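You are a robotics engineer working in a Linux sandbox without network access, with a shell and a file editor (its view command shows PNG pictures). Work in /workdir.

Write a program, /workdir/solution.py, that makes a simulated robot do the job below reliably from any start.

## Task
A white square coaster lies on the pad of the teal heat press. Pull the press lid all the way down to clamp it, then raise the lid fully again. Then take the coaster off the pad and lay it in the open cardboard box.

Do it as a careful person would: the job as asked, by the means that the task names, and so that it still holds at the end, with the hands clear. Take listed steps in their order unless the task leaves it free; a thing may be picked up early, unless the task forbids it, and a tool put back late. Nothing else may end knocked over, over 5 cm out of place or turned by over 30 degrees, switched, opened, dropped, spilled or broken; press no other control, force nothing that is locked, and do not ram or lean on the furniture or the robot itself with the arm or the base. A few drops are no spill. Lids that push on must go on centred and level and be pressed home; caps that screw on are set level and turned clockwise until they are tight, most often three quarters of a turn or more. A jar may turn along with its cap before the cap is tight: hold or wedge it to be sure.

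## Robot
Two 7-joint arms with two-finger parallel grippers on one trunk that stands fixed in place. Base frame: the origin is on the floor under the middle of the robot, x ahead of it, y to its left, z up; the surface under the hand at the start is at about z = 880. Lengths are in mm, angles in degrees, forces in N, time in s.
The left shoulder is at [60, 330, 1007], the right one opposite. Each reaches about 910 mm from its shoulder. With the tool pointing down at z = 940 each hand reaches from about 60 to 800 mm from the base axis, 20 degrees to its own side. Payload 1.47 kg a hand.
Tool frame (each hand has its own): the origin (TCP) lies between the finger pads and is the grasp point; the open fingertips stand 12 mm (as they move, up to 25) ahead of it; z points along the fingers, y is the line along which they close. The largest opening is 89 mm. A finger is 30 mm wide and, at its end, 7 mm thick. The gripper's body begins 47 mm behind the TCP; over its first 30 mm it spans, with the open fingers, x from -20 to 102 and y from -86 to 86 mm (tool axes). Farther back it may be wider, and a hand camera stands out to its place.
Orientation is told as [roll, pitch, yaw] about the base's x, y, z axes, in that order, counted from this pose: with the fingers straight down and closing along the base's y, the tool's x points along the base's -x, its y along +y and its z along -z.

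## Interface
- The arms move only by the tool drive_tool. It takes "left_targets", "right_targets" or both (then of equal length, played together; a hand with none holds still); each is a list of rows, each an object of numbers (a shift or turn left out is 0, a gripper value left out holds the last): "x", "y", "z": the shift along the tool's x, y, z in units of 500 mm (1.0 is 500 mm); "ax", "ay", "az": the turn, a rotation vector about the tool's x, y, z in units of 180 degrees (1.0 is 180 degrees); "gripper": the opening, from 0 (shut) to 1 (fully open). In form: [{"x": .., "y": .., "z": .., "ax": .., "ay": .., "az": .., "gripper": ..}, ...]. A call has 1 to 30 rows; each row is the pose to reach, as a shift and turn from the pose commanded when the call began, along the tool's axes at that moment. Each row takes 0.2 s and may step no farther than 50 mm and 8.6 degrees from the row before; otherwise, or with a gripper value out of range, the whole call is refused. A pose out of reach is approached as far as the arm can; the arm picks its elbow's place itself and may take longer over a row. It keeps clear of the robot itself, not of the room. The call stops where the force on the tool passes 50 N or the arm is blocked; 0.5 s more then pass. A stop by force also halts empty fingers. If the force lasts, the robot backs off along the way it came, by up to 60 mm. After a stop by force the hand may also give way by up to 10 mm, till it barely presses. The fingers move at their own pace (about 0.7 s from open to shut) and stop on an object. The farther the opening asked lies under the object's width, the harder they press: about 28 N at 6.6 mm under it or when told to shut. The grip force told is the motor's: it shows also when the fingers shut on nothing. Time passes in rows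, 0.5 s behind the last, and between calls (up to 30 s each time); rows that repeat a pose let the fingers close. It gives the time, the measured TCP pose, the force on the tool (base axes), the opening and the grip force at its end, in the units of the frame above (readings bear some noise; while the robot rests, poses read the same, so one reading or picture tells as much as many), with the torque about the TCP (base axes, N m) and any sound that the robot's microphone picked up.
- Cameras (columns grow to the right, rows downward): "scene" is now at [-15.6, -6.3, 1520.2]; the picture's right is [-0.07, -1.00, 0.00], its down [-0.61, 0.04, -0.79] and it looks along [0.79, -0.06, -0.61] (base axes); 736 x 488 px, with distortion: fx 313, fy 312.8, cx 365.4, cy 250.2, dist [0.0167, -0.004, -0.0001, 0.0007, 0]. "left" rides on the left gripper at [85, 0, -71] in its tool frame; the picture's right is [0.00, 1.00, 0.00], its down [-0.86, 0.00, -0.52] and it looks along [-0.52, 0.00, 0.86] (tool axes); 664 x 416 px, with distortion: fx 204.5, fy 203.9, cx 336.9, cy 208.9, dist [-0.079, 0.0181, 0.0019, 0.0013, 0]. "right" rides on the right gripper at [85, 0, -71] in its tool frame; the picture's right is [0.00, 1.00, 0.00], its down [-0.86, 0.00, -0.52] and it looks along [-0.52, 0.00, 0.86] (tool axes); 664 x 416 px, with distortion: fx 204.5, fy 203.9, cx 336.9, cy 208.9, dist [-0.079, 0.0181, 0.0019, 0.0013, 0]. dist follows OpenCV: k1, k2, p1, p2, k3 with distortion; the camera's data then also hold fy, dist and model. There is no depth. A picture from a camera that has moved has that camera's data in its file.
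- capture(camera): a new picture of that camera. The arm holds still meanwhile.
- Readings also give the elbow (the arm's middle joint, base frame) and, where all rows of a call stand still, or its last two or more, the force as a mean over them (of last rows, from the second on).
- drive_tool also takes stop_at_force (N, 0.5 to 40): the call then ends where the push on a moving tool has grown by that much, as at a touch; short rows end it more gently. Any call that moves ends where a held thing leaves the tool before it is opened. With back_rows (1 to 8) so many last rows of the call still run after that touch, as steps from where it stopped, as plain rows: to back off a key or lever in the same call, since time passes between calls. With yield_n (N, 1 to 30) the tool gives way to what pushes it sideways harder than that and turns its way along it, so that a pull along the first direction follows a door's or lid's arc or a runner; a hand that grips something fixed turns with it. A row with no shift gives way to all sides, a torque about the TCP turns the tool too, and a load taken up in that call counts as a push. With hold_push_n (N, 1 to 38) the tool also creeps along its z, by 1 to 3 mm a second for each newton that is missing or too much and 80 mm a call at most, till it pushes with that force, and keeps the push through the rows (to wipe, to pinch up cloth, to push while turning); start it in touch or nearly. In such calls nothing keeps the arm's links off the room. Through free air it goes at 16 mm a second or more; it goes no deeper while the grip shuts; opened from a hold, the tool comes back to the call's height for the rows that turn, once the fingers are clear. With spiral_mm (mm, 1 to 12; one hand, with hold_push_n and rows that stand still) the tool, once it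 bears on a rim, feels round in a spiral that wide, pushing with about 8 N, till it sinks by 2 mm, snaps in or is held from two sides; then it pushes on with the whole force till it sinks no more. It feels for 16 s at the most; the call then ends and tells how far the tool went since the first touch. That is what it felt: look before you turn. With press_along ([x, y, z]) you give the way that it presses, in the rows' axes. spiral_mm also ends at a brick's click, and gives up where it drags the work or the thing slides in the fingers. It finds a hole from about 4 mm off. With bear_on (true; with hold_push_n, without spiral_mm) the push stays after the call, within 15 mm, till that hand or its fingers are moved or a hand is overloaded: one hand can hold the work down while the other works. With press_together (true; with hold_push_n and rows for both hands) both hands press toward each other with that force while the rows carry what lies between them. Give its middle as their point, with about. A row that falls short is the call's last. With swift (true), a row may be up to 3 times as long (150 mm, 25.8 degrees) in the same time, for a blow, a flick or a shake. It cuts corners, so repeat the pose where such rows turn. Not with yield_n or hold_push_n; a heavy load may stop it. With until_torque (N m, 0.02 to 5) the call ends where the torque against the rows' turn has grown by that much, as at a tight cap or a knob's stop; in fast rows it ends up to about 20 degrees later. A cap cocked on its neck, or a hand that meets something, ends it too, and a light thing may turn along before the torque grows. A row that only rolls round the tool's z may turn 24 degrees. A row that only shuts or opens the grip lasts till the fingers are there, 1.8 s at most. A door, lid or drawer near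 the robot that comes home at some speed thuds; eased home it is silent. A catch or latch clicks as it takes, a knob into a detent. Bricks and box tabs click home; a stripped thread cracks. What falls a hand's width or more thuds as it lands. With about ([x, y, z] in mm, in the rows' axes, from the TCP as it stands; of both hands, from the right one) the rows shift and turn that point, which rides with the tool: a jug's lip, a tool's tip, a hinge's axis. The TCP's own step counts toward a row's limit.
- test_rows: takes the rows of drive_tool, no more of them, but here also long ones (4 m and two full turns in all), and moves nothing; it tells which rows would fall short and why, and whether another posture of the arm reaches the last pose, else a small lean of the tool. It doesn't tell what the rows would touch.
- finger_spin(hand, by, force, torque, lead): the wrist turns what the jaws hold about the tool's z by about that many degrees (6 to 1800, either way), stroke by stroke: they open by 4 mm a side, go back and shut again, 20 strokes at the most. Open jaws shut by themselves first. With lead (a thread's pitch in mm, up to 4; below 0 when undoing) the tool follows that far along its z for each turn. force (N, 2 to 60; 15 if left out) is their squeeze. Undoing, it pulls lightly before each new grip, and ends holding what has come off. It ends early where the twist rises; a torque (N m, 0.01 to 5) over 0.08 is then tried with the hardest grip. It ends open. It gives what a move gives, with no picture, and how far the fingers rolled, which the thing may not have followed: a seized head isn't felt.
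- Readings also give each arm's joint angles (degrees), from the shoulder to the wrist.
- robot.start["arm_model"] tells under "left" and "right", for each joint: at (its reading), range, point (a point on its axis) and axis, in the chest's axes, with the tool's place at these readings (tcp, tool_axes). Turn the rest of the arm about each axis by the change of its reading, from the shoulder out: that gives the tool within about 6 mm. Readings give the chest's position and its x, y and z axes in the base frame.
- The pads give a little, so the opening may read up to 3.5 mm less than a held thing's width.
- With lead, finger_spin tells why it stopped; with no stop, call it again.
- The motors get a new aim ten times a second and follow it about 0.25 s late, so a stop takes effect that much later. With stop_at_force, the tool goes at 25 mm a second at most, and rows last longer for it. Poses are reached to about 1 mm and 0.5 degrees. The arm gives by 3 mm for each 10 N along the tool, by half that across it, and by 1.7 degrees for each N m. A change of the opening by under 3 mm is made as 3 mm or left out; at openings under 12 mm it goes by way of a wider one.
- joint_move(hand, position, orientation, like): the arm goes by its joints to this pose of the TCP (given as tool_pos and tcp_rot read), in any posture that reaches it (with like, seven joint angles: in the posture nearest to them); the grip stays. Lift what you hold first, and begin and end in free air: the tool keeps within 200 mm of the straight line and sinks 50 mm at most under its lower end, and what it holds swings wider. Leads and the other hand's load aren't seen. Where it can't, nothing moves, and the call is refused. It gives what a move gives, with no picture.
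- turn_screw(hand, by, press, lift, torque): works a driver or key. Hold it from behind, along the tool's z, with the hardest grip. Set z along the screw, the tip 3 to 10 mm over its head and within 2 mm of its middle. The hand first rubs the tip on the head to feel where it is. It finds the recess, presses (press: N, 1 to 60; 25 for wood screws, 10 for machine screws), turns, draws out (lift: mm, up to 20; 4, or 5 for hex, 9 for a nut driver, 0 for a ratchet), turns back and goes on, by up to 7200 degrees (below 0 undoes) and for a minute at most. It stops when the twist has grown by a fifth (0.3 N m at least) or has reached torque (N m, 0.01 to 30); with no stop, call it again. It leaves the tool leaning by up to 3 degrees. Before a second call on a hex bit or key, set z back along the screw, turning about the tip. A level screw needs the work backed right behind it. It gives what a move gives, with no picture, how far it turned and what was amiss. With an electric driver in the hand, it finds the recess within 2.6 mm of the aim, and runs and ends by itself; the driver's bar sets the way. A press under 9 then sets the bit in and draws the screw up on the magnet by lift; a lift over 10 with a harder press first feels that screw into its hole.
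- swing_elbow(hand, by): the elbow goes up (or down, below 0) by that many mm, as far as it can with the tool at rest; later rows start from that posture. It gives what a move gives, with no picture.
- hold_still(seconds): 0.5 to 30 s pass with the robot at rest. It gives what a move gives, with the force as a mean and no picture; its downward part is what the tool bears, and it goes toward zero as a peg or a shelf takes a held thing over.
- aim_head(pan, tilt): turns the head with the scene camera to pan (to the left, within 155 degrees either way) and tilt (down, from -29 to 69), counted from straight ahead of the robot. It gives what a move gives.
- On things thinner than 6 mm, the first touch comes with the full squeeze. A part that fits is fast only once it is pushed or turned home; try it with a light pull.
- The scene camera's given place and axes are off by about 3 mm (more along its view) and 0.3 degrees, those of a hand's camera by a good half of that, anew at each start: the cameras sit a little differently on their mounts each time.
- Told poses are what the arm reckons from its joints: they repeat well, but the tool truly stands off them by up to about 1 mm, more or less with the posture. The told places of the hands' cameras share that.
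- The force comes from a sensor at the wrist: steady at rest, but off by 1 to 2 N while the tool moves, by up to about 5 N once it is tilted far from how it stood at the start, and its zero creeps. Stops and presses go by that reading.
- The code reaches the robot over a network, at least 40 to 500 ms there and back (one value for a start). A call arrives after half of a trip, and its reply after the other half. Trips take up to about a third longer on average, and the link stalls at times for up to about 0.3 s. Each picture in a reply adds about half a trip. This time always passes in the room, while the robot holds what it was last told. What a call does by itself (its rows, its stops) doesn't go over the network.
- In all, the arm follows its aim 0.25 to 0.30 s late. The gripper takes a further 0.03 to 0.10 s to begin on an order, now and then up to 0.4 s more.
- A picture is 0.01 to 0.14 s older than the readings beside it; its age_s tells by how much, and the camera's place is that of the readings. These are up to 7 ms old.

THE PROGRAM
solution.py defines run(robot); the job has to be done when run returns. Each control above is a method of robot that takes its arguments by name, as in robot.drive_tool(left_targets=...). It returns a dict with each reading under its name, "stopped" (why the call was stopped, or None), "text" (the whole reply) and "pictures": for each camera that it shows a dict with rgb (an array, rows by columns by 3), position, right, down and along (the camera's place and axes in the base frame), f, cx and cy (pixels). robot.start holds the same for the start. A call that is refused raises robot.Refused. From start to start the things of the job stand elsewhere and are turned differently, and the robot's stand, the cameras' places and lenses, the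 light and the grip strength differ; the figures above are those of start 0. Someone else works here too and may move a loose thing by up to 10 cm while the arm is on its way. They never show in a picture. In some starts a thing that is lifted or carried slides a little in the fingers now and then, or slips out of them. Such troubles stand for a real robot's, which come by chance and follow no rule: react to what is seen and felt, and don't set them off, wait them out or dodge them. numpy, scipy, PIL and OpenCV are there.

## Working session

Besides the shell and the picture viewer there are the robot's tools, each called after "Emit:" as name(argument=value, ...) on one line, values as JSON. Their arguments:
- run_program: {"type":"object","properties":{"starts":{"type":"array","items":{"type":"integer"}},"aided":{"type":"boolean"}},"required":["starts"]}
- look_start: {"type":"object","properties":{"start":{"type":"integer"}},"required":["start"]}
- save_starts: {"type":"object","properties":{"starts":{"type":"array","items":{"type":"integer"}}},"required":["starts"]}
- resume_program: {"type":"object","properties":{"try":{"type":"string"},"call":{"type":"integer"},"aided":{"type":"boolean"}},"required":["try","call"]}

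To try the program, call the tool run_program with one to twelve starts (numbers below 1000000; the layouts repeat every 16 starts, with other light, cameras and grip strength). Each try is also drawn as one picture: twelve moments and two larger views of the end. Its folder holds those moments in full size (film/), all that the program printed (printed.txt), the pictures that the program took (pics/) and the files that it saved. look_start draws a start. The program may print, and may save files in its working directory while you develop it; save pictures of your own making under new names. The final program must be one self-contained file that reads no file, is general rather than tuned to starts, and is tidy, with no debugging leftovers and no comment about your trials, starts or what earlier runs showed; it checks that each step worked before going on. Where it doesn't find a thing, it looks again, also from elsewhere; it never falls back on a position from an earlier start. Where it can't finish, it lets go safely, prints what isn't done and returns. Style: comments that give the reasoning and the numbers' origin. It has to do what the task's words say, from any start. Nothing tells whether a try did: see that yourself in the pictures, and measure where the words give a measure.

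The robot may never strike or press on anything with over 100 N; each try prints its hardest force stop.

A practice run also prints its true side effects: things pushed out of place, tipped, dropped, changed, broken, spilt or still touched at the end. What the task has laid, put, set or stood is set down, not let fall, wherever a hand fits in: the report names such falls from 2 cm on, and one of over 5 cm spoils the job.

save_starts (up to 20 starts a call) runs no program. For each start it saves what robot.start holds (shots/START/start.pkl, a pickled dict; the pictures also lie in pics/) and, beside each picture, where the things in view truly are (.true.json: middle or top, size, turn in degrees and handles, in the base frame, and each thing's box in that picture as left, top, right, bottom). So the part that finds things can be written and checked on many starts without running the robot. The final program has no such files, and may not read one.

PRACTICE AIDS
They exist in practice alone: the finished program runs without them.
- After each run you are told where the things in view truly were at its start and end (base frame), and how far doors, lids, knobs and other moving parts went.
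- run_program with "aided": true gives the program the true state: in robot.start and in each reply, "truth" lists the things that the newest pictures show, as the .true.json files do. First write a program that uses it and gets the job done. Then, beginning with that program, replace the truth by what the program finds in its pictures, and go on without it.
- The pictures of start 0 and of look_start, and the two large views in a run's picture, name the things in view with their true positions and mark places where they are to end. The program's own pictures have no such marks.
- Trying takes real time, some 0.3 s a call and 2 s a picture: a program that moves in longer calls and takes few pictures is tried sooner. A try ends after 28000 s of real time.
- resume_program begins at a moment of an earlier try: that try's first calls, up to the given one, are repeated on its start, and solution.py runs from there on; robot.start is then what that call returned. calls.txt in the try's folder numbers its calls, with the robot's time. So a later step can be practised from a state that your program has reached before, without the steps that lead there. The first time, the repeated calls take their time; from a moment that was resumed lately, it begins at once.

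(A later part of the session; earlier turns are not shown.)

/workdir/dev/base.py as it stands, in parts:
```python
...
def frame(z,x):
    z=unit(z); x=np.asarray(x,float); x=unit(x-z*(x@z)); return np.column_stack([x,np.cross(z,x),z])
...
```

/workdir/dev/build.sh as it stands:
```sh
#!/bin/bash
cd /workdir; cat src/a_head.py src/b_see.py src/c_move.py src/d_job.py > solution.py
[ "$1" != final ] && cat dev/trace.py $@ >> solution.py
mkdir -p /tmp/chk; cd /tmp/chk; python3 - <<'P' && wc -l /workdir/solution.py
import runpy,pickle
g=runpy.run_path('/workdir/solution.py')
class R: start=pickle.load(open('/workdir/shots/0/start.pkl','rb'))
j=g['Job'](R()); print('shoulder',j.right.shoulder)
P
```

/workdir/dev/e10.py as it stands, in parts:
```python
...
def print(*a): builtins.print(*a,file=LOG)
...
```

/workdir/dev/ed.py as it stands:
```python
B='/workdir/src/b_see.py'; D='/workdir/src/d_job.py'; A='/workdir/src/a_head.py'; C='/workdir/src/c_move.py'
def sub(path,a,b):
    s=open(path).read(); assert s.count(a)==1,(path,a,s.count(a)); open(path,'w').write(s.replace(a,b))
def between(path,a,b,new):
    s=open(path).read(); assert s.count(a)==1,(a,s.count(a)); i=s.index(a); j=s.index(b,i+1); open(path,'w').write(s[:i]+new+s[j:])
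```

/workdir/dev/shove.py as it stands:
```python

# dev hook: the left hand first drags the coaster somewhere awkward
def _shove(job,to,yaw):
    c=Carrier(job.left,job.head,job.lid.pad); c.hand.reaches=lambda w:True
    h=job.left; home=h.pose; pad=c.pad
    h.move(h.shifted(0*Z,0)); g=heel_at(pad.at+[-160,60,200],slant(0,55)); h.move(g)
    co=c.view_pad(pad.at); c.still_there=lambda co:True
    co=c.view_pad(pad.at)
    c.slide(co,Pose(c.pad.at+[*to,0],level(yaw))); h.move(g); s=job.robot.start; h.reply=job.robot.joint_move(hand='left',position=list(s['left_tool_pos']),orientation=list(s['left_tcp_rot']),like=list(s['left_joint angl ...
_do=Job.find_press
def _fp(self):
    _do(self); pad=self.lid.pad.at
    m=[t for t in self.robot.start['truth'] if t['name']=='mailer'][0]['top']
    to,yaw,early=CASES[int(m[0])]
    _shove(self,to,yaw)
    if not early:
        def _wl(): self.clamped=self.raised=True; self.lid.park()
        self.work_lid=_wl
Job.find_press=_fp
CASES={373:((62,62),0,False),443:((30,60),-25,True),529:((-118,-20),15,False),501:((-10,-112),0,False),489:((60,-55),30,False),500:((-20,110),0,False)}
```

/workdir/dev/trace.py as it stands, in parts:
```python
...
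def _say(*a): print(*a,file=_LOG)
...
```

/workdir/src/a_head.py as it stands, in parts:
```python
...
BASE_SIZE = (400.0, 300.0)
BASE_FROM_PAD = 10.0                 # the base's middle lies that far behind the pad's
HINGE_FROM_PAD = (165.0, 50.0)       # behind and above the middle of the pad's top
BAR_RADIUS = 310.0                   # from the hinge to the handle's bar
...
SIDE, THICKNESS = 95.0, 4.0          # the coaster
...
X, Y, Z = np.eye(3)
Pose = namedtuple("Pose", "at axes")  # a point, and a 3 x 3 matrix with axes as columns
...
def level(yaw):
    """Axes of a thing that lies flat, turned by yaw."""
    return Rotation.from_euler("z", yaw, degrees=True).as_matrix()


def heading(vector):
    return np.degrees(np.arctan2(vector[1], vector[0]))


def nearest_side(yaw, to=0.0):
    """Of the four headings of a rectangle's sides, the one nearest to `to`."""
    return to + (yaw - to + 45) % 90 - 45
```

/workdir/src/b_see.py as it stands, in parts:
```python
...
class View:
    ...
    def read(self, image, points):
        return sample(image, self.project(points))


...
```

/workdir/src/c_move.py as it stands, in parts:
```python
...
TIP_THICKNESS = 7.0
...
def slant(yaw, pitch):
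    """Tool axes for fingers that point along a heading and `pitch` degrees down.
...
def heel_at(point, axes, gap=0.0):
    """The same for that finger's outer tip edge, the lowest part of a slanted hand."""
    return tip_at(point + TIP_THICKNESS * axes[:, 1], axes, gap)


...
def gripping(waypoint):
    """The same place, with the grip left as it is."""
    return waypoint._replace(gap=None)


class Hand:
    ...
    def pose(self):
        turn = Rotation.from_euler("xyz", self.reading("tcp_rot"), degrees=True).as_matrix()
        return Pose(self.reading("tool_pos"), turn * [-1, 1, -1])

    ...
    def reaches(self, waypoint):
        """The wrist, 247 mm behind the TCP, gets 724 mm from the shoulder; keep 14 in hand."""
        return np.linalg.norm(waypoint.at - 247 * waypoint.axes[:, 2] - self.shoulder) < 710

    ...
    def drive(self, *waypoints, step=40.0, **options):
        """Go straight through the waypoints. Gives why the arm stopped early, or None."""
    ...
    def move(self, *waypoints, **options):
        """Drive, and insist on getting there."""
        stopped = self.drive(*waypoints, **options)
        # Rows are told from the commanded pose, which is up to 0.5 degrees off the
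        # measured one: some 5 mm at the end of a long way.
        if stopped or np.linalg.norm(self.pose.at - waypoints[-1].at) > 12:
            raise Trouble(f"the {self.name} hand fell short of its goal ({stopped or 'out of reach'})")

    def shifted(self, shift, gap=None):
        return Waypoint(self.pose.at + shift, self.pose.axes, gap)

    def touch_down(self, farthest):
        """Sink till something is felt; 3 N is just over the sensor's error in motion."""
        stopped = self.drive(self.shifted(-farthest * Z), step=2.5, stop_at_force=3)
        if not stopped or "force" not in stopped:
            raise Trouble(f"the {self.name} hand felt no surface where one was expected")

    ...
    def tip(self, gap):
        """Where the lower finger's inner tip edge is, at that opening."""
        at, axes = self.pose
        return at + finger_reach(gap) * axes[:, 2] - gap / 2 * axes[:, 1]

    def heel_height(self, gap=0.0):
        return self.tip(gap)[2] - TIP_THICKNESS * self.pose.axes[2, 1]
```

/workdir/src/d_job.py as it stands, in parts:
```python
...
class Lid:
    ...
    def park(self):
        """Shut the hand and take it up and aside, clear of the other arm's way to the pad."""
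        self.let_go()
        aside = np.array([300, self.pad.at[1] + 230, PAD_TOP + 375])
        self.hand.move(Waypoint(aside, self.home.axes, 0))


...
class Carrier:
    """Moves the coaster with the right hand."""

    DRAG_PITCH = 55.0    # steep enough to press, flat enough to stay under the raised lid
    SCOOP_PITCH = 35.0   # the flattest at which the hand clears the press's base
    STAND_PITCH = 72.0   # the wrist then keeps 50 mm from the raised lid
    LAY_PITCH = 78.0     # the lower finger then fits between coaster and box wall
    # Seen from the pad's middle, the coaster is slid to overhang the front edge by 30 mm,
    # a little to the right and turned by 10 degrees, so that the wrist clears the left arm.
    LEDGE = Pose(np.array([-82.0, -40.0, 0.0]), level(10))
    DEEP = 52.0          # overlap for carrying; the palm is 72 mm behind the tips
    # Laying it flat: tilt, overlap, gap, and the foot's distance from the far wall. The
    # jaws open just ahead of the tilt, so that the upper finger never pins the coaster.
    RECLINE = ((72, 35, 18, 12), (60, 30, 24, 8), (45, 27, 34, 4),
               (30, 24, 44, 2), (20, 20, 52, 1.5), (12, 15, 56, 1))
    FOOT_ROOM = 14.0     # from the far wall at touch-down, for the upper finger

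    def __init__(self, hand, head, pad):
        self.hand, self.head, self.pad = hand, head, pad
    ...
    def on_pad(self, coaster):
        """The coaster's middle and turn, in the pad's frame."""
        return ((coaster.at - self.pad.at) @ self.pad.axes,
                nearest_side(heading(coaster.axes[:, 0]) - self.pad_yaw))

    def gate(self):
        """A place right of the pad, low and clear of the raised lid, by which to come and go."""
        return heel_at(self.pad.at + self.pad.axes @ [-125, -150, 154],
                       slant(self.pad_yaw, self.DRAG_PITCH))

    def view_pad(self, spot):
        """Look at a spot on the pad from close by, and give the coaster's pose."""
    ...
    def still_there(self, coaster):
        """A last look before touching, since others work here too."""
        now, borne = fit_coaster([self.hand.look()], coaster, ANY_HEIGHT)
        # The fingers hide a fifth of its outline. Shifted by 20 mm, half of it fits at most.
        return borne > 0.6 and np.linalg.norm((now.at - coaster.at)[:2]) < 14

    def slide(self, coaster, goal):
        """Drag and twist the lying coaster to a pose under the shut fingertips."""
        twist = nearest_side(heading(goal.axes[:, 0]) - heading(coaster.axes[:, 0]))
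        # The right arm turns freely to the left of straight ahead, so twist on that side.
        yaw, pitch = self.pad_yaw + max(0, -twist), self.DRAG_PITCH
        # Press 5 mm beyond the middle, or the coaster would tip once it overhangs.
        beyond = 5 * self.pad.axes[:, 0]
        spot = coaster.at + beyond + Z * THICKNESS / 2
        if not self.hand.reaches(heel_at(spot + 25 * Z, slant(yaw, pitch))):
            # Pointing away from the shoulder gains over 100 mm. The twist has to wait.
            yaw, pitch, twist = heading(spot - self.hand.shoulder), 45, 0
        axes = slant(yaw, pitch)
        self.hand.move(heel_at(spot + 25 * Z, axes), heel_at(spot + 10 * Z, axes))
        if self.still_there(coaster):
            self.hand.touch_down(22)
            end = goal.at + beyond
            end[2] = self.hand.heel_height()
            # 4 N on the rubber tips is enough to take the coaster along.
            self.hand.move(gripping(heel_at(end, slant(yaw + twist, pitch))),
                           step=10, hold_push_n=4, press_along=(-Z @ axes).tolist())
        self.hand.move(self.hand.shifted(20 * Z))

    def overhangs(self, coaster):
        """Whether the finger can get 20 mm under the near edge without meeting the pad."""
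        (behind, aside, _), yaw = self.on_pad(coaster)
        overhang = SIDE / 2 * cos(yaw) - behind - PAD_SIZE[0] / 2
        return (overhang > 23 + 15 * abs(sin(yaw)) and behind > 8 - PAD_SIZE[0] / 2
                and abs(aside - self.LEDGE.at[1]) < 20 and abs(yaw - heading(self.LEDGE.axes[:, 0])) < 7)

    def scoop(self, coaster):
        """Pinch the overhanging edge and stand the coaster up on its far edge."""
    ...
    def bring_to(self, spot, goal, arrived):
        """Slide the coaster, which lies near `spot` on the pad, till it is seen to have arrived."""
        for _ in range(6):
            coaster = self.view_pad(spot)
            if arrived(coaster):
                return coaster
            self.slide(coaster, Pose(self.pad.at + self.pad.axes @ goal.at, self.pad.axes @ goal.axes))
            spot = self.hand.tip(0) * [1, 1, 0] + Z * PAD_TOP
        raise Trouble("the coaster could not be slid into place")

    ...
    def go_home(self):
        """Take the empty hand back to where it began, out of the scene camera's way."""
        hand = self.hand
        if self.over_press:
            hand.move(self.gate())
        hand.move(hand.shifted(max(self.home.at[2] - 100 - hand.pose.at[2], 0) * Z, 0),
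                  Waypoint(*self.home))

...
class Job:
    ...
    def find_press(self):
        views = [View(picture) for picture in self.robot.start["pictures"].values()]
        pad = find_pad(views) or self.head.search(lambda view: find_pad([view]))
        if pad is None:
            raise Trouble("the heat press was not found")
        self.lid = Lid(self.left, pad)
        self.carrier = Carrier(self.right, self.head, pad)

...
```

```bash
cd /workdir; python3 - <<'P'
s=open('dev/shove.py').read()
i=s.index('def _shove'); j=s.index('_do=Job')
s=s[:i]+'''def _shove(job,to,yaw):
    c=Carrier(job.right,job.head,job.lid.pad); job.lid.park()
    h=job.right; pad=c.pad
    h.move(c.gate())
    co=c.view_pad(pad.at); c.still_there=lambda co:True
    c.slide(co,Pose(c.pad.at+[*to,0],level(yaw))); c.go_home(); _say('SHOVED',to,yaw)
'''+s[j:]
open('dev/shove.py','w').write(s)
P
dev/build.sh dev/shove.py
```

```text
shoulder [  60.3 -330.  1007.1]
1212 /workdir/solution.py
```

Emit:
run_program(starts=[68,71,77,72], aided=true)

```text
start 68: the program ran to its end; ended at 93 s after 55 calls; force stops 0; side effects: none; picture: runs/023_start68/film.png
truly, at the start (base frame, mm): heat press lid middle [615.0, 120.0, 1148.0], turned to 65.0 degrees (shut 0.0, open 65.0); coaster with transfer middle [540.0, 120.0, 957.0], turned 0.0 degrees; mailer top [529.0, -152.0, 884.0], turned -11.0 degrees; badge press lever middle [424.0, 505.0, 1183.0], turned to -0.0 degrees (shut 0.0, open 70.0); badge press upper die middle [430.0, 550.0, 1008.0], slid to -0.0 (shut 0.0, open 46.0); heat press  switch middle [338.0, 230.0, 913.0], turned to -0.0 degrees (shut 0.0, open 38.0); sticker pouch middle [300.0, -420.0, 882.0], turned -91.0 degrees; impulse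 sealer bar middle [608.0, -490.0, 997.0], turned to -0.0 degrees (shut 0.0, open 18.0); sticker pouch middle [300.0, -550.0, 882.0], turned -86.0 degrees; open mailer box middle [529.0, -152.0, 905.0], turned -11.0 degrees; impulse sealer middle [570.0, -500.0, 922.0], turned -90.0 degrees; impulse sealer timer knob middle [461.0, -600.0, 909.0], turned to 0.0 degrees (shut 0.0, open 270.0); heat press middle [550.0, 120.0, 945.0], turned -90.0 degrees
truly, at the end (base frame, mm): heat press lid middle [615.0, 120.0, 1147.0], turned to 64.7 degrees (shut 0.0, open 65.0); coaster with transfer middle [565.0, -157.0, 886.0], turned -10.0 degrees; mailer top [532.0, -153.0, 884.0], turned -10.0 degrees; open mailer box middle [532.0, -153.0, 905.0], turned -10.0 degrees; badge press lever middle [424.0, 505.0, 1183.0], turned to -0.0 degrees (shut 0.0, open 70.0); heat press middle [550.0, 120.0, 945.0], turned -90.0 degrees; impulse sealer bar middle [608.0, -490.0, 997.0], turned to -0.0 degrees (shut 0.0, open 18.0); impulse sealer middle [570.0, -500.0, 922.0], turned -90.0 degrees; sticker pouch middle [300.0, -420.0, 882.0], turned -91.0 degrees; badge press upper die middle [430.0, 550.0, 1008.0], slid to -0.0 (shut 0.0, open 46.0); heat press plug middle [821.0, 120.0, 1150.0], turned -90.0 degrees; heat press  switch middle [338.0, 230.0, 913.0], turned to -0.0 degrees (shut 0.0, open 38.0); impulse sealer cord middle [787.0, -500.0, 973.0]
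truly, parts that move: heat press lid turns from 0 (shut) to 65 (open) degrees: 65 at the start, 64.7 to 65 on the way, 64.7 at the end; badge press lever turns from 0 (shut) to 70 (open) degrees: -0 at the start, -0 to -0 on the way, -0 at the end; badge press upper die slides from 0 (shut) to 46 (open) mm: -0 at the start, -0 to -0 on the way, -0 at the end; heat press  switch turns from 0 (shut) to 38 (open) degrees: -0 at the start, -0 to -0 on the way, -0 at the end; impulse sealer bar turns from 0 (shut) to 18 (open) degrees: -0 at the start, -0 to -0 on the way, -0 at the end; impulse sealer timer knob turns from 0 (shut) to 270 (open) degrees: 0 at the start, 0 to 0 on the way, 0 at the end
Done: the lid was clamped and raised again, and the coaster lies in the box.

start 71: the program ran to its end; ended at 94 s after 55 calls; force stops 0; side effects: none; picture: runs/023_start71/film.png
truly, at the start (base frame, mm): heat press lid middle [615.0, 170.0, 1148.0], turned to 65.0 degrees (shut 0.0, open 65.0); coaster with transfer middle [540.0, 170.0, 957.0], turned 0.0 degrees; mailer top [501.0, -93.0, 884.0], turned 93.0 degrees; badge press lever middle [424.0, 555.0, 1183.0], turned to -0.0 degrees (shut 0.0, open 70.0); heat press  switch middle [338.0, 280.0, 913.0], turned to -0.0 degrees (shut 0.0, open 38.0); sticker pouch middle [300.0, -370.0, 882.0], turned -91.0 degrees; badge press upper die middle [430.0, 600.0, 1008.0], slid to -0.0 (shut 0.0, open 46.0); impulse sealer bar middle [608.0, -440.0, 997.0], turned to -0.0 degrees (shut 0.0, open 18.0); sticker pouch middle [300.0, -500.0, 882.0], turned -86.0 degrees; impulse sealer timer knob middle [461.0, -550.0, 909.0], turned to 0.0 degrees (shut 0.0, open 270.0); heat press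 middle [550.0, 170.0, 945.0], turned -90.0 degrees; impulse sealer middle [570.0, -450.0, 922.0], turned -90.0 degrees; open mailer box middle [501.0, -93.0, 905.0], turned 93.0 degrees
truly, at the end (base frame, mm): heat press lid middle [615.0, 170.0, 1147.0], turned to 64.8 degrees (shut 0.0, open 65.0); coaster with transfer middle [526.0, -89.0, 886.0], turned 3.0 degrees; mailer top [504.0, -93.0, 884.0], turned 93.0 degrees; open mailer box middle [504.0, -93.0, 905.0], turned 93.0 degrees; badge press lever middle [424.0, 555.0, 1183.0], turned to -0.0 degrees (shut 0.0, open 70.0); heat press middle [550.0, 170.0, 945.0], turned -90.0 degrees; impulse sealer bar middle [608.0, -440.0, 997.0], turned to -0.0 degrees (shut 0.0, open 18.0); sticker pouch middle [300.0, -370.0, 882.0], turned -91.0 degrees; impulse sealer middle [570.0, -450.0, 922.0], turned -90.0 degrees; badge press upper die middle [430.0, 600.0, 1008.0], slid to -0.0 (shut 0.0, open 46.0); heat press  switch middle [338.0, 280.0, 913.0], turned to -0.0 degrees (shut 0.0, open 38.0); heat press plug middle [821.0, 170.0, 1150.0], turned -90.0 degrees
truly, parts that move: heat press lid turns from 0 (shut) to 65 (open) degrees: 65 at the start, 64.8 to 65 on the way, 64.8 at the end; badge press lever turns from 0 (shut) to 70 (open) degrees: -0 at the start, -0 to -0 on the way, -0 at the end; heat press  switch turns from 0 (shut) to 38 (open) degrees: -0 at the start, -0 to -0 on the way, -0 at the end; badge press upper die slides from 0 (shut) to 46 (open) mm: -0 at the start, -0 to -0 on the way, -0 at the end; impulse sealer bar turns from 0 (shut) to 18 (open) degrees: -0 at the start, -0 to -0 on the way, -0 at the end; impulse sealer timer knob turns from 0 (shut) to 270 (open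) degrees: 0 at the start, 0 to 0 on the way, 0 at the end
Done: the lid was clamped and raised again, and the coaster lies in the box.

start 77: the program ran to its end; ended at 112 s after 83 calls; force stops 0; side effects: none; picture: runs/023_start77/film.png
truly, at the start (base frame, mm): heat press lid middle [615.0, 120.0, 1148.0], turned to 65.0 degrees (shut 0.0, open 65.0); coaster with transfer middle [540.0, 120.0, 957.0], turned 0.0 degrees; mailer top [489.0, -213.0, 884.0], turned -34.0 degrees; badge press lever middle [424.0, 505.0, 1183.0], turned to -0.0 degrees (shut 0.0, open 70.0); badge press upper die middle [430.0, 550.0, 1008.0], slid to -0.0 (shut 0.0, open 46.0); heat press  switch middle [338.0, 230.0, 913.0], turned to -0.0 degrees (shut 0.0, open 38.0); sticker pouch middle [300.0, -420.0, 882.0], turned -91.0 degrees; open mailer box middle [489.0, -213.0, 905.0], turned -34.0 degrees; impulse sealer bar middle [608.0, -490.0, 997.0], turned to -0.0 degrees (shut 0.0, open 18.0); sticker pouch middle [300.0, -550.0, 882.0], turned -86.0 degrees; impulse sealer middle [570.0, -500.0, 922.0], turned -90.0 degrees; impulse sealer timer knob middle [461.0, -600.0, 909.0], turned to 0.0 degrees (shut 0.0, open 270.0); heat press middle [550.0, 120.0, 945.0], turned -90.0 degrees
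truly, at the end (base frame, mm): heat press lid middle [615.0, 120.0, 1147.0], turned to 64.7 degrees (shut 0.0, open 65.0); coaster with transfer middle [520.0, -232.0, 886.0], turned -34.0 degrees; mailer top [491.0, -215.0, 884.0], turned -34.0 degrees; open mailer box middle [491.0, -215.0, 905.0], turned -34.0 degrees; badge press lever middle [424.0, 505.0, 1183.0], turned to -0.0 degrees (shut 0.0, open 70.0); impulse sealer bar middle [608.0, -490.0, 997.0], turned to -0.0 degrees (shut 0.0, open 18.0); sticker pouch middle [300.0, -420.0, 882.0], turned -91.0 degrees; impulse sealer middle [570.0, -500.0, 922.0], turned -90.0 degrees; heat press middle [550.0, 120.0, 945.0], turned -90.0 degrees; badge press upper die middle [430.0, 550.0, 1008.0], slid to -0.0 (shut 0.0, open 46.0); impulse sealer timer knob middle [461.0, -600.0, 909.0], turned to 0.0 degrees (shut 0.0, open 270.0); sticker pouch middle [300.0, -550.0, 882.0], turned -86.0 degrees; impulse sealer cord middle [787.0, -500.0, 973.0]; heat press  switch middle [338.0, 230.0, 913.0], turned to -0.0 degrees (shut 0.0, open 38.0)
truly, parts that move: heat press lid turns from 0 (shut) to 65 (open) degrees: 65 at the start, 64.7 to 65 on the way, 64.7 at the end; badge press lever turns from 0 (shut) to 70 (open) degrees: -0 at the start, -0 to -0 on the way, -0 at the end; badge press upper die slides from 0 (shut) to 46 (open) mm: -0 at the start, -0 to -0 on the way, -0 at the end; heat press  switch turns from 0 (shut) to 38 (open) degrees: -0 at the start, -0 to -0 on the way, -0 at the end; impulse sealer bar turns from 0 (shut) to 18 (open) degrees: -0 at the start, -0 to -0 on the way, -0 at the end; impulse sealer timer knob turns from 0 (shut) to 270 (open) degrees: 0 at the start, 0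 to 0 on the way, 0 at the end
Done: the lid was clamped and raised again, and the coaster lies in the box.

start 72: the program ran to its end; ended at 86 s after 95 calls; force stops 0; side effects: none; picture: runs/023_start72/film.png
truly, at the start (base frame, mm): heat press lid middle [615.0, 120.0, 1148.0], turned to 65.0 degrees (shut 0.0, open 65.0); coaster with transfer middle [540.0, 120.0, 957.0], turned 0.0 degrees; mailer top [500.0, -186.0, 884.0], turned 68.0 degrees; badge press lever middle [424.0, 505.0, 1183.0], turned to -0.0 degrees (shut 0.0, open 70.0); badge press upper die middle [430.0, 550.0, 1008.0], slid to -0.0 (shut 0.0, open 46.0); heat press  switch middle [338.0, 230.0, 913.0], turned to -0.0 degrees (shut 0.0, open 38.0); sticker pouch middle [300.0, -420.0, 882.0], turned -91.0 degrees; impulse sealer bar middle [608.0, -490.0, 997.0], turned to -0.0 degrees (shut 0.0, open 18.0); open mailer box middle [500.0, -186.0, 905.0], turned 68.0 degrees; sticker pouch middle [300.0, -550.0, 882.0], turned -86.0 degrees; impulse sealer middle [570.0, -500.0, 922.0], turned -90.0 degrees; impulse sealer timer knob middle [461.0, -600.0, 909.0], turned to 0.0 degrees (shut 0.0, open 270.0); heat press middle [550.0, 120.0, 945.0], turned -90.0 degrees
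truly, at the end (base frame, mm): heat press lid middle [615.0, 120.0, 1148.0], turned to 64.9 degrees (shut 0.0, open 65.0); coaster with transfer middle [485.0, 318.0, 882.0], turned 1.0 degrees; mailer top [500.0, -186.0, 884.0], turned 68.0 degrees; badge press lever middle [424.0, 505.0, 1183.0], turned to -0.0 degrees (shut 0.0, open 70.0); badge press upper die middle [430.0, 550.0, 1008.0], slid to -0.0 (shut 0.0, open 46.0); sticker pouch middle [300.0, -420.0, 882.0], turned -91.0 degrees; impulse sealer bar middle [608.0, -490.0, 997.0], turned to -0.0 degrees (shut 0.0, open 18.0); heat press  switch middle [338.0, 230.0, 913.0], turned to -0.0 degrees (shut 0.0, open 38.0); open mailer box middle [500.0, -186.0, 905.0], turned 68.0 degrees
truly, parts that move: heat press lid turns from 0 (shut) to 65 (open) degrees: 65 at the start, 64.9 to 65 on the way, 64.9 at the end; badge press lever turns from 0 (shut) to 70 (open) degrees: -0 at the start, -0 to -0 on the way, -0 at the end; badge press upper die slides from 0 (shut) to 46 (open) mm: -0 at the start, -0 to -0 on the way, -0 at the end; heat press  switch turns from 0 (shut) to 38 (open) degrees: -0 at the start, -0 to -0 on the way, -0 at the end; impulse sealer bar turns from 0 (shut) to 18 (open) degrees: -0 at the start, -0 to -0 on the way, -0 at the end; impulse sealer timer knob turns from 0 (shut) to 270 (open) degrees: 0 at the start, 0 to 0 on the way, 0 at the end
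Trying again: the coaster does not lie on the pad.
Trying again: the coaster does not lie on the pad.
Trying again: the coaster does not lie on the pad.
Trying again: the coaster does not lie on the pad.
Not done: laying the coaster in the box; the coaster does not lie on the pad.
```

```bash
cd /workdir; grep -v "fit_pad\|fit_coaster" runs/023_start72/log.txt | cut -c1-200 | head -50; echo; grep -v "fit_pad\|fit_coaster" runs/023_start77/log.txt | cut -c1-170 | sed -n 8,62p; for s in 68 71; do grep "SHOVED" -A22 runs/023_start$s/log.txt | grep "LOOK\|find_on" | cut -c1-150 | tail -4; done
```

```text
  1 park<_shove                t=1.4 l [299.8, 350.5, 1330.5] [0, 0, 0] F [-0.1, -0.3, -0.1] gap 0.0  
  2 _shove<_fp                 t=4.6 r [403.2, -28.6, 1133.6] [35, 0, -90] F [0.5, -0.4, 0.3] gap 0.0  
  3 view_pad<_shove            t=6.4 r [483.3, 119.5, 1047.0] [35, 0, -90] F [-0.1, -0.2, -0.5] gap 0.0  
  4 view_pad<_shove            t= LOOK right co [540.0, 120.0, 957.0] y0.0 t0
        = find_on_pad ([540.1, 119.5, 957.0] y-0.1 t0)
  5 slide<_shove               t=7.8 r [537.5, 119.4, 994.6] [35, 0, -90] F [0.5, -0.5, -0.1] gap 0.0  
  6 touch_down<slide           t=10.1 r [537.2, 119.7, 979.8] [35, 0, -90] F [0.4, -0.7, 0.7] gap 0.0 STOP  the force on the tool changed by as much as  
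  7 slide<_shove               t=13.1 r [514.2, 230.4, 977.5] [35, 0, -90] F [-0.8, -0.9, 2.7] gap 0.0  
  8 slide<_shove               t=14.0 r [515.9, 230.2, 996.2] [35, 0, -90] F [0.3, -0.5, 0.6] gap 0.0  
  9 go_home<_shove             t=16.4 r [405.6, -30.3, 1133.3] [35, 0, -90] F [0.2, -0.7, 0.1] gap 0.0  
 10 go_home<_shove             t=19.9 r [326.6, -330.0, 1230.6] [0, 0, 0] F [0.6, -0.5, -0.1] gap 0.0  
SHOVED (-20, 110) 0
 11 park<_wl                   t=20.8 l [299.7, 350.2, 1329.7] [0, 0, 0] F [-0.2, -0.4, 0.1] gap 0.0  
 12 move_coaster<_run_code     t= LOOK right co [485.0, 318.0, 882.0] y1.0 t0
 13 find_box<move_coaster      t= LOOK scene co [485.0, 318.0, 882.0] y1.0 t0 box [500.0, -186.0] 68.0
        = find_box ([494.5, -184.9, 884.0] y67.9 t0)
 14 lies_in<move_coaster       t= LOOK right co [485.0, 318.0, 882.0] y1.0 t0 box [500.0, -186.0] 68.0
 15 lies_in<move_coaster       t= LOOK scene co [485.0, 318.0, 882.0] y1.0 t0 box [500.0, -186.0] 68.0
 16 find_coaster<move_coaster  t= LOOK right co [485.0, 318.0, 882.0] y1.0 t0
 17 find_coaster<move_coaster  t= LOOK scene co [485.0, 318.0, 882.0] y1.0 t0
        = find_on_pad None
        = find_on_pad None
 18 find_coaster<move_coaster  t=24.4 aim_head {'pan': 30, 'tilt': 45}
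 19 find_coaster<move_coaster  t= LOOK scene co [485.0, 318.0, 882.0] y1.0 t0
        = find_on_pad None
 20 find_coaster<move_coaster  t=26.4 aim_head {'pan': -30, 'tilt': 45}
 21 find_coaster<move_coaster  t= LOOK scene co [485.0, 318.0, 882.0] y1.0 t0
        = find_on_pad None
 22 find_coaster<move_coaster  t=28.2 aim_head {'pan': 0, 'tilt': 62}
 23 find_coaster<move_coaster  t= LOOK scene co [485.0, 318.0, 882.0] y1.0 t0
        = find_on_pad None
 24 find_coaster<move_coaster  t=29.9 aim_head {'pan': 0, 'tilt': 42}
 25 find_coaster<move_coaster  t= LOOK scene co [485.0, 318.0, 882.0] y1.0 t0
        = find_on_pad None
  TROUBLE the coaster does not lie on the pad
 26 back_off<recover           t=31.9 r [326.4, -329.7, 1279.9] [0, 0, 0] F [0.1, -0.2, -0.3] gap 0.0  
 27 back_off<recover           t=32.7 r [326.5, -328.7, 1280.1] [0, 0, 0] F [0.2, 0.0, 0.1] gap 0.0  
 28 go_home<recover            t=33.9 r [327.3, -330.9, 1229.3] [0, 0, 0] F [0.2, 0.1, 0.3] gap 0.0  
 29 move_coaster<_run_code     t= LOOK right co [485.0, 318.0, 882.0] y1.0 t0
 30 find_box<move_coaster      t= LOOK scene co [485.0, 318.0, 882.0] y1.0 t0 box [500.0, -186.0] 68.0
        = fit_box [0.59 ([494.1, -184.7, 884.0] y67.8 t0)]
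        = find_box ([494.1, -184.7, 884.0] y67.8 t0)
 31 lies_in<move_coaster       t= LOOK right co [485.0, 318.0, 882.0] y1.0 t0 box [500.0, -186.0] 68.0
 32 lies_in<move_coaster       t= LOOK scene co [485.0, 318.0, 882.0] y1.0 t0 box [500.0, -186.0] 68.0
 33 find_coaster<move_coaster  t= LOOK right co [485.0, 318.0, 882.0] y1.0 t0
 34 find_coaster<move_coaster  t= LOOK scene co [485.0, 318.0, 882.0] y1.0 t0
        = find_on_pad None
        = find_on_pad None
 35 find_coaster<move_coaster  t=37.9 aim_head {'pan': 30, 'tilt': 45}
 36 find_coaster<move_coaster  t= LOOK scene co [485.0, 318.0, 882.0] y1.0 t0

  7 slide<_shove               t=14.0 r [599.3, 59.2, 983.0] [35, 0, -60] F [0.2, -0.6, 3.2] gap 0.0  
  8 slide<_shove               t=14.9 r [598.3, 58.8, 998.8] [35, 0, -60] F [0.4, 0.0, -0.3] gap 0.0  
  9 go_home<_shove             t=17.7 r [406.8, -31.9, 1132.1] [35, 0, -90] F [0.2, -0.1, -0.2] gap 0.0  
 10 go_home<_shove             t=21.2 r [325.9, -331.0, 1229.3] [0, 0, 0] F [0.1, 0.4, 0.1] gap 0.0  
SHOVED (60, -55) 30
 11 park<_wl                   t=22.1 l [300.1, 349.2, 1330.0] [0, 0, 0] F [-0.1, -0.1, -0.2] gap 0.0  
 12 move_coaster<_run_code     t= LOOK right co [598.0, 64.0, 957.0] y27.0 t0
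 13 find_box<move_coaster      t= LOOK scene co [598.0, 64.0, 957.0] y27.0 t0 box [489.0, -213.0] -34.0
        = find_box ([484.1, -214.5, 884.0] y145.7 t0)
 14 lies_in<move_coaster       t= LOOK right co [598.0, 64.0, 957.0] y27.0 t0 box [489.0, -213.0] -34.0
 15 lies_in<move_coaster       t= LOOK scene co [598.0, 64.0, 957.0] y27.0 t0 box [489.0, -213.0] -34.0
 16 find_coaster<move_coaster  t= LOOK right co [598.0, 64.0, 957.0] y27.0 t0
 17 find_coaster<move_coaster  t= LOOK scene co [598.0, 64.0, 957.0] y27.0 t0
        = find_on_pad ([592.2, 61.3, 957.0] y26.7 t0)
 18 pick<move_coaster          t=28.7 r [405.5, -30.0, 1132.8] [35, 0, -90] F [0.3, 0.4, -0.2] gap 0.0  
 19 view_pad<bring_to          t=30.9 r [485.7, 61.8, 1050.3] [35, 0, -90] F [0.3, 0.1, -0.4] gap 0.0  
 20 view_pad<bring_to          t= LOOK right co [598.0, 64.0, 957.0] y27.0 t0
        = find_on_pad ([599.1, 60.9, 957.0] y26.2 t0)
 21 slide<bring_to             t=33.5 r [596.1, 58.5, 991.9] [35, 0, -74] F [0.2, 0.3, 0.0] gap 0.0  
 22 still_there<slide          t= LOOK right co [598.0, 64.0, 957.0] y27.0 t0
 23 touch_down<slide           t=35.7 r [596.4, 58.8, 982.7] [35, 0, -74] F [0.2, 0.3, 0.7] gap 0.0 STOP  the force on the tool changed by as much as  
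 24 slide<bring_to             t=39.4 r [455.8, 79.8, 982.8] [35, 0, -90] F [1.9, -0.2, 4.4] gap 0.0  
 25 slide<bring_to             t=40.2 r [454.6, 79.9, 1000.4] [35, 0, -90] F [0.5, 0.0, -0.3] gap 0.0  
 26 view_pad<bring_to          t=41.5 r [415.2, 80.3, 1049.6] [35, 0, -90] F [0.0, 0.2, -0.1] gap 0.0  
 27 view_pad<bring_to          t= LOOK right co [459.0, 84.0, 957.0] y2.0 t0
        = find_on_pad ([460.2, 81.7, 957.0] y1.7 t0)
 28 slide<bring_to             t=43.1 r [456.6, 81.5, 992.5] [35, 0, -90] F [0.3, 0.2, 0.0] gap 0.0  
 29 still_there<slide          t= LOOK right co [459.0, 84.0, 957.0] y2.0 t0
 30 touch_down<slide           t=45.3 r [456.5, 81.7, 982.7] [35, 0, -90] F [-0.1, -0.1, 0.7] gap 0.0 STOP  the force on the tool changed by as much as  
 31 slide<bring_to             t=46.4 r [455.3, 77.6, 982.7] [35, 0, -82] F [-0.7, 1.4, 4.2] gap 0.0  
 32 slide<bring_to             t=47.5 r [455.8, 76.1, 1000.1] [35, 0, -82] F [0.1, 0.3, -0.2] gap 0.0  
 33 view_pad<bring_to          t=48.5 r [416.5, 78.3, 1049.5] [35, 0, -90] F [0.5, -0.1, 0.1] gap 0.0  
 34 view_pad<bring_to          t= LOOK right co [459.0, 83.0, 957.0] y2.0 t0
        = find_on_pad ([459.5, 80.3, 957.0] y2.1 t0)
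 35 slide<bring_to             t=50.1 r [455.7, 80.2, 992.9] [35, 0, -90] F [0.1, 0.2, 0.1] gap 0.0  
 36 still_there<slide          t= LOOK right co [459.0, 83.0, 957.0] y2.0 t0
 37 touch_down<slide           t=52.4 r [455.8, 80.7, 982.8] [35, 0, -90] F [-0.1, -0.1, 0.5] gap 0.0 STOP  the force on the tool changed by as much as  
 38 slide<bring_to             t=53.5 r [454.8, 77.9, 982.5] [35, 0, -82] F [0.3, 1.4, 4.1] gap 0.0  
 39 slide<bring_to             t=54.4 r [455.0, 77.1, 1000.0] [35, 0, -82] F [0.6, 0.1, -0.2] gap 0.0  
 40 view_pad<bring_to          t=55.5 r [415.6, 78.2, 1049.6] [35, 0, -90] F [0.6, 0.2, -0.3] gap 0.0  
 41 view_pad<bring_to          t= LOOK right co [458.0, 81.0, 957.0] y2.0 t0
        = find_on_pad ([459.2, 79.2, 957.0] y2.1 t0)
 42 slide<bring_to             t=57.1 r [456.1, 79.3, 992.9] [35, 0, -90] F [0.2, -0.1, -0.1] gap 0.0  
 43 still_there<slide          t= LOOK right co [458.0, 81.0, 957.0] y2.0 t0
 44 touch_down<slide           t=59.4 r [456.1, 79.9, 982.9] [35, 0, -90] F [0.2, 0.0, 0.6] gap 0.0 STOP  the force on the tool changed by as much as  
 45 slide<bring_to             t=60.6 r [454.8, 78.7, 982.8] [35, 0, -82] F [-0.6, 0.3, 4.5] gap 0.0  
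 46 slide<bring_to             t=61.5 r [455.1, 77.2, 999.4] [35, 0, -82] F [0.6, 0.0, 0.2] gap 0.0  
 47 view_pad<bring_to          t=62.7 r [415.2, 79.2, 1049.7] [35, 0, -90] F [-0.1, 0.1, -0.2] gap 0.0  
 48 view_pad<bring_to          t= LOOK right co [458.0, 80.0, 957.0] y3.0 t0
        = find_on_pad ([459.3, 78.1, 957.0] y2.4 t0)
 49 slide<bring_to             t=64.2 r [457.1, 78.4, 993.7] [35, 0, -90] F [0.4, 0.1, 0.2] gap 0.0  
 50 still_there<slide          t= LOOK right co [458.0, 80.0, 957.0] y3.0 t0
 51 touch_down<slide           t=66.5 r [457.0, 78.2, 982.8] [35, 0, -90] F [0.2, -0.1, 0.7] gap 0.0 STOP  the force on the tool changed by as much as  
 52 slide<bring_to             t=67.6 r [455.2, 77.0, 982.8] [35, 0, -82] F [0.1, 0.8, 4.7] gap 0.0  
 53 slide<bring_to             t=68.5 r [454.6, 76.2, 999.2] [35, 0, -82] F [0.4, 0.1, -0.5] gap 0.0  
        = find_on_pad ([420.8, 97.8, 958.1] y-164.7 t10)
 20 view_pad<bring_to          t= LOOK right co [421.0, 99.0, 953.0] y15.0 t11
        = find_on_pad ([420.9, 99.0, 957.0] y12.2 t0)
 22 still_there<slide          t= LOOK right co [421.0, 99.0, 953.0] y15.0 t11
        = find_on_pad ([561.6, 98.4, 957.0] y0.2 t0)
 20 view_pad<bring_to          t= LOOK right co [553.0, 101.0, 957.0] y0.0 t0
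        = find_on_pad ([555.7, 98.3, 957.0] y0.3 t0)
 22 still_there<slide          t= LOOK right co [553.0, 101.0, 957.0] y0.0 t0
```

View /workdir/runs/023_start72/film.png

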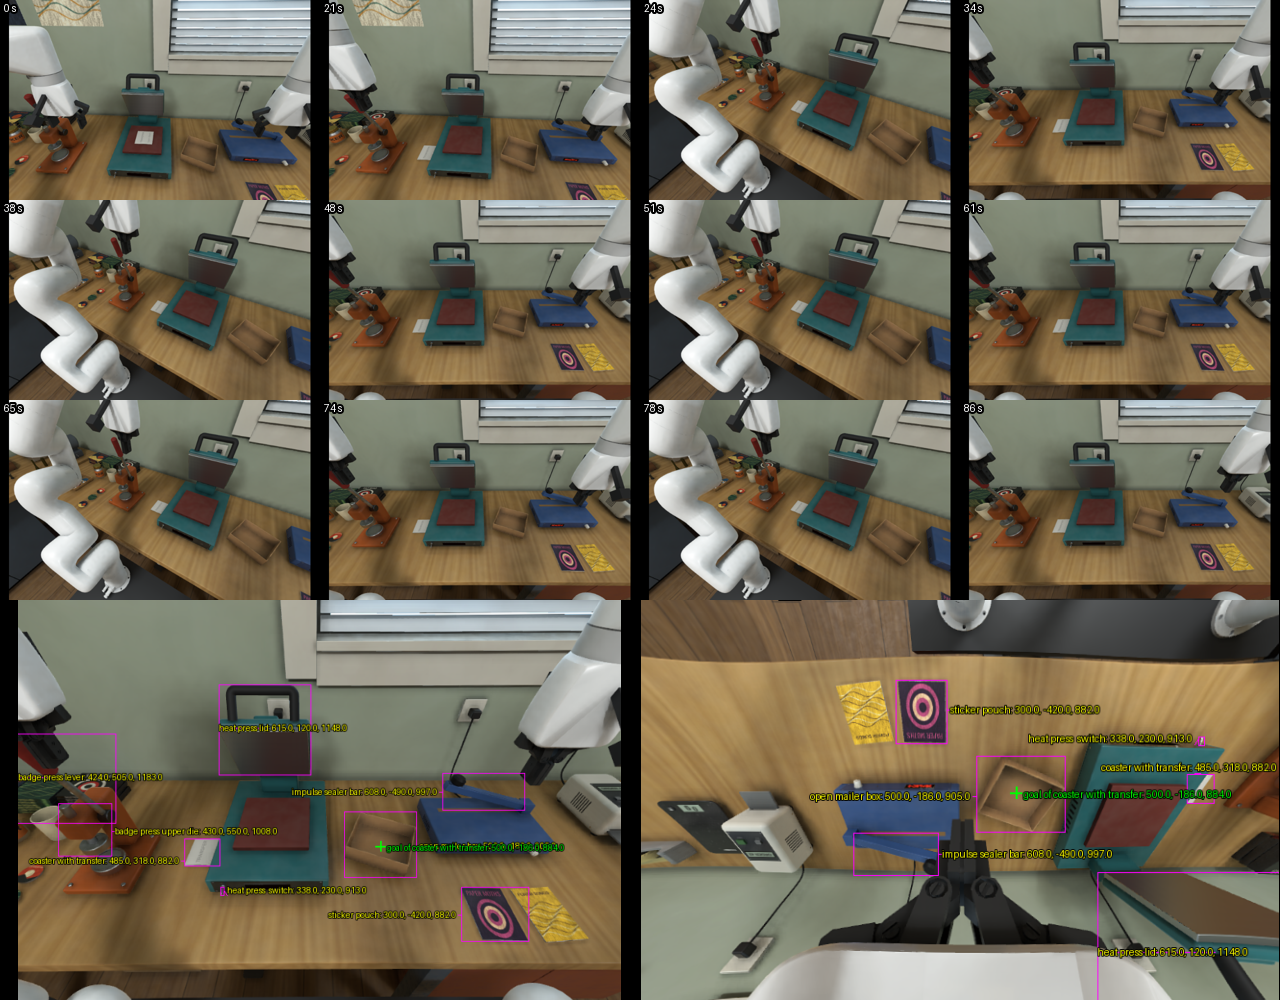

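```bash
cd /workdir; cat > dev/probe.py <<'P'

# dev hook: how far under the raised lid does the shut hand get?
def _probe(self):
    self.find_press(); self.lid.park(); c=self.carrier; h=self.right
    h.move(c.gate()); c.view_pad(c.pad.at); pad=c.pad
    for yaw,pitch,up in ((0,55,25),(35,55,25),(0,45,25),(45,45,25),(0,55,12)):
        a=slant(yaw,pitch)
        h.move(heel_at(pad.at+[20,0,up],a))
        st=h.drive(heel_at(pad.at+[125,0,up],a),step=4,stop_at_force=2.5)
        heel=h.tip(0)-TIP_THICKNESS*h.pose.axes[:,1]
        print(yaw,pitch,up,(heel-pad.at).round(),st and st[-50:], 'reach' in h.reply['text'])
        h.drive(heel_at(pad.at+[20,0,up],a))
Job.do=_probe
P
dev/build.sh dev/probe.py
```

```text
shoulder [  60.3 -330.  1007.1]
1206 /workdir/solution.py
```

Emit:
run_program(starts=[68], aided=true)

```text
start 68: the program ran to its end; ended at 48 s after 19 calls; force stops 0; side effects: none; picture: runs/024_start68/film.png
truly, at the start (base frame, mm): heat press lid middle [615.0, 120.0, 1148.0], turned to 65.0 degrees (shut 0.0, open 65.0); coaster with transfer middle [540.0, 120.0, 957.0], turned 0.0 degrees; mailer top [529.0, -152.0, 884.0], turned -11.0 degrees; badge press lever middle [424.0, 505.0, 1183.0], turned to -0.0 degrees (shut 0.0, open 70.0); badge press upper die middle [430.0, 550.0, 1008.0], slid to -0.0 (shut 0.0, open 46.0); heat press  switch middle [338.0, 230.0, 913.0], turned to -0.0 degrees (shut 0.0, open 38.0); sticker pouch middle [300.0, -420.0, 882.0], turned -91.0 degrees; impulse sealer bar middle [608.0, -490.0, 997.0], turned to -0.0 degrees (shut 0.0, open 18.0); sticker pouch middle [300.0, -550.0, 882.0], turned -86.0 degrees; open mailer box middle [529.0, -152.0, 905.0], turned -11.0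 degrees; impulse sealer middle [570.0, -500.0, 922.0], turned -90.0 degrees; impulse sealer timer knob middle [461.0, -600.0, 909.0], turned to 0.0 degrees (shut 0.0, open 270.0); heat press middle [550.0, 120.0, 945.0], turned -90.0 degrees
truly, at the end (base frame, mm): heat press lid middle [615.0, 120.0, 1148.0], turned to 64.9 degrees (shut 0.0, open 65.0); coaster with transfer middle [554.0, 147.0, 957.0], turned 0.0 degrees; mailer top [529.0, -152.0, 884.0], turned -11.0 degrees; heat press middle [550.0, 120.0, 945.0], turned -90.0 degrees; badge press lever middle [424.0, 505.0, 1183.0], turned to -0.0 degrees (shut 0.0, open 70.0); heat press  switch middle [338.0, 230.0, 913.0], turned to -0.0 degrees (shut 0.0, open 38.0); heat press cord middle [808.0, 120.0, 1001.0]; open mailer box middle [529.0, -152.0, 905.0], turned -11.0 degrees; heat press plug middle [821.0, 120.0, 1150.0], turned -90.0 degrees; badge press upper die middle [430.0, 550.0, 1008.0], slid to -0.0 (shut 0.0, open 46.0)
truly, parts that move: heat press lid turns from 0 (shut) to 65 (open) degrees: 65 at the start, 64.9 to 65 on the way, 64.9 at the end; badge press lever turns from 0 (shut) to 70 (open) degrees: -0 at the start, -0 to -0 on the way, -0 at the end; badge press upper die slides from 0 (shut) to 46 (open) mm: -0 at the start, -0 to -0 on the way, -0 at the end; heat press  switch turns from 0 (shut) to 38 (open) degrees: -0 at the start, -0 to -0 on the way, -0 at the end; impulse sealer bar turns from 0 (shut) to 18 (open) degrees: -0 at the start, -0 to -0 on the way, -0 at the end; impulse sealer timer knob turns from 0 (shut) to 270 (open) degrees: 0 at the start, 0 to 0 on the way, 0 at the end
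0 55 25 [73.  1. 25.] es on the row's line, as far along as the tool got False
35 55 25 [71.  2. 24.] es on the row's line, as far along as the tool got False
0 45 25 [87.  0. 25.] es on the row's line, as far along as the tool got False
45 45 25 [81.  1. 25.] es on the row's line, as far along as the tool got False
0 55 12 [79.  0. 11.] es on the row's line, as far along as the tool got False
Done: the lid was clamped and raised again, and the coaster lies in the box.
```

```bash
cd /workdir; python3 - <<'P'
exec(open('/workdir/dev/ed.py').read())
s=open(D).read()
i=s.index('    def slide(self'); j=s.index('    def overhangs')
s=s[:i]+'''    def slide(self, coaster, goal):
        """Drag and twist the lying coaster, under the shut fingertips, to a pose in the pad's frame."""
        hand, pad = self.hand, self.pad
        middle, turn = self.on_pad(coaster)
        # Press 5 mm beyond the middle, or the coaster would tip once it overhangs. To keep
        # within the zone, press up to 32 mm off the middle, which the tip's width allows.
        offset = np.clip(np.clip(middle + 5 * X, *self.ZONE) - middle, -32, 32) * [1, 1, 0]
        spot = coaster.at + pad.axes @ offset + Z * THICKNESS / 2
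        twist = nearest_side(heading(goal.axes[:, 0]) - turn)
        # The right arm turns freely to the left of straight ahead, so twist on that side.
        yaw, pitch = self.pad_yaw + max(0, -twist), self.DRAG_PITCH
        if not hand.reaches(heel_at(spot + 18 * Z, slant(yaw, pitch))):
            # Pointing away from the shoulder gains over 100 mm. The twist has to wait.
            yaw, pitch, twist = heading(spot - hand.shoulder), 45, 0
        axes = slant(yaw, pitch)
        hand.move(heel_at(spot + 18 * Z, axes))
        hand.touch_down(32)
        if self.still_there(coaster):
            end = np.clip(goal.at + offset, *self.ZONE)
            way = [(end, yaw + twist)]
            # The coaster follows a twist only while it slides, so make a short way longer.
            if np.linalg.norm(goal.at - middle) < 40:
                way.insert(0, (end / 2, yaw + twist / 2))
            top = pad.at + (hand.heel_height() - pad.at[2]) * Z
            # 4 N on the rubber tips is enough to take the coaster along.
            hand.move(*[gripping(heel_at(top + pad.axes @ point, slant(angle, pitch))) for point, angle in way],
                      step=10, hold_push_n=4, press_along=(-Z @ axes).tolist())
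        hand.move(hand.shifted(20 * Z))

'''+s[j:]
open(D,'w').write(s)
sub(D,"self.slide(coaster, Pose(self.pad.at + self.pad.axes @ goal.at, self.pad.axes @ goal.axes))","self.slide(coaster, goal)")
sub(D,"""    DEEP = 52.0 """,'''    # Where the fingertips may press: 20 mm inside the pad's edges, and not far under the
    # raised lid, which the hand meets with its tips 71 mm behind the pad's middle.
    ZONE = ((-80.0, -80.0, 0.0), (45.0, 80.0, 0.0))
    DEEP = 52.0 ''')
sub(D,'"""A last look before touching, since others work here too."""','"""A last look before pushing, since others work here too."""')
sub(A,"BASE_FROM_PAD = 10.0                 # the base's middle lies that far behind the pad's\n","")
s=open('dev/shove.py').read()
i=s.index('def _shove'); j=s.index('_do=Job')
s=s[:i]+'''def _shove(job,to,yaw):
    c=Carrier(job.right,job.head,job.lid.pad); job.lid.park()
    h=job.right; h.move(c.gate())
    for _ in range(3):
        co=c.view_pad(c.pad.at); pad=c.pad
        off=np.array([min(0,62-to[0]),0,0]); spot=co.at+off+2*Z
        y0,pitch=(45,45) if to[1]>40 and pad.at[1]>150 else (max(0,-yaw),55)
        a=slant(y0,pitch); h.move(heel_at(spot+18*Z,a)); h.touch_down(32)
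        if c.still_there(co): break
        h.move(h.shifted(20*Z))
    end=pad.at+[*to,0]+off; end[2]=h.heel_height()
    h.move(gripping(heel_at(end,slant(y0+yaw,pitch))),step=10,hold_push_n=4,press_along=(-Z@a).tolist())
    h.move(h.shifted(12*Z-12*X)); c.go_home(); _say('SHOVED',to,yaw)
'''+s[j:]
s=s[:s.index('CASES={')]+"CASES={373:((70,70),0,False),443:((-30,90),-25,True),529:((97,0),0,False),501:((-10,-108),0,False),489:((60,-55),30,False),500:((-20,108),0,False)}\n"
open('dev/shove.py','w').write(s)
P
dev/build.sh dev/shove.py
```

```text
shoulder [  60.3 -330.  1007.1]
1228 /workdir/solution.py
```

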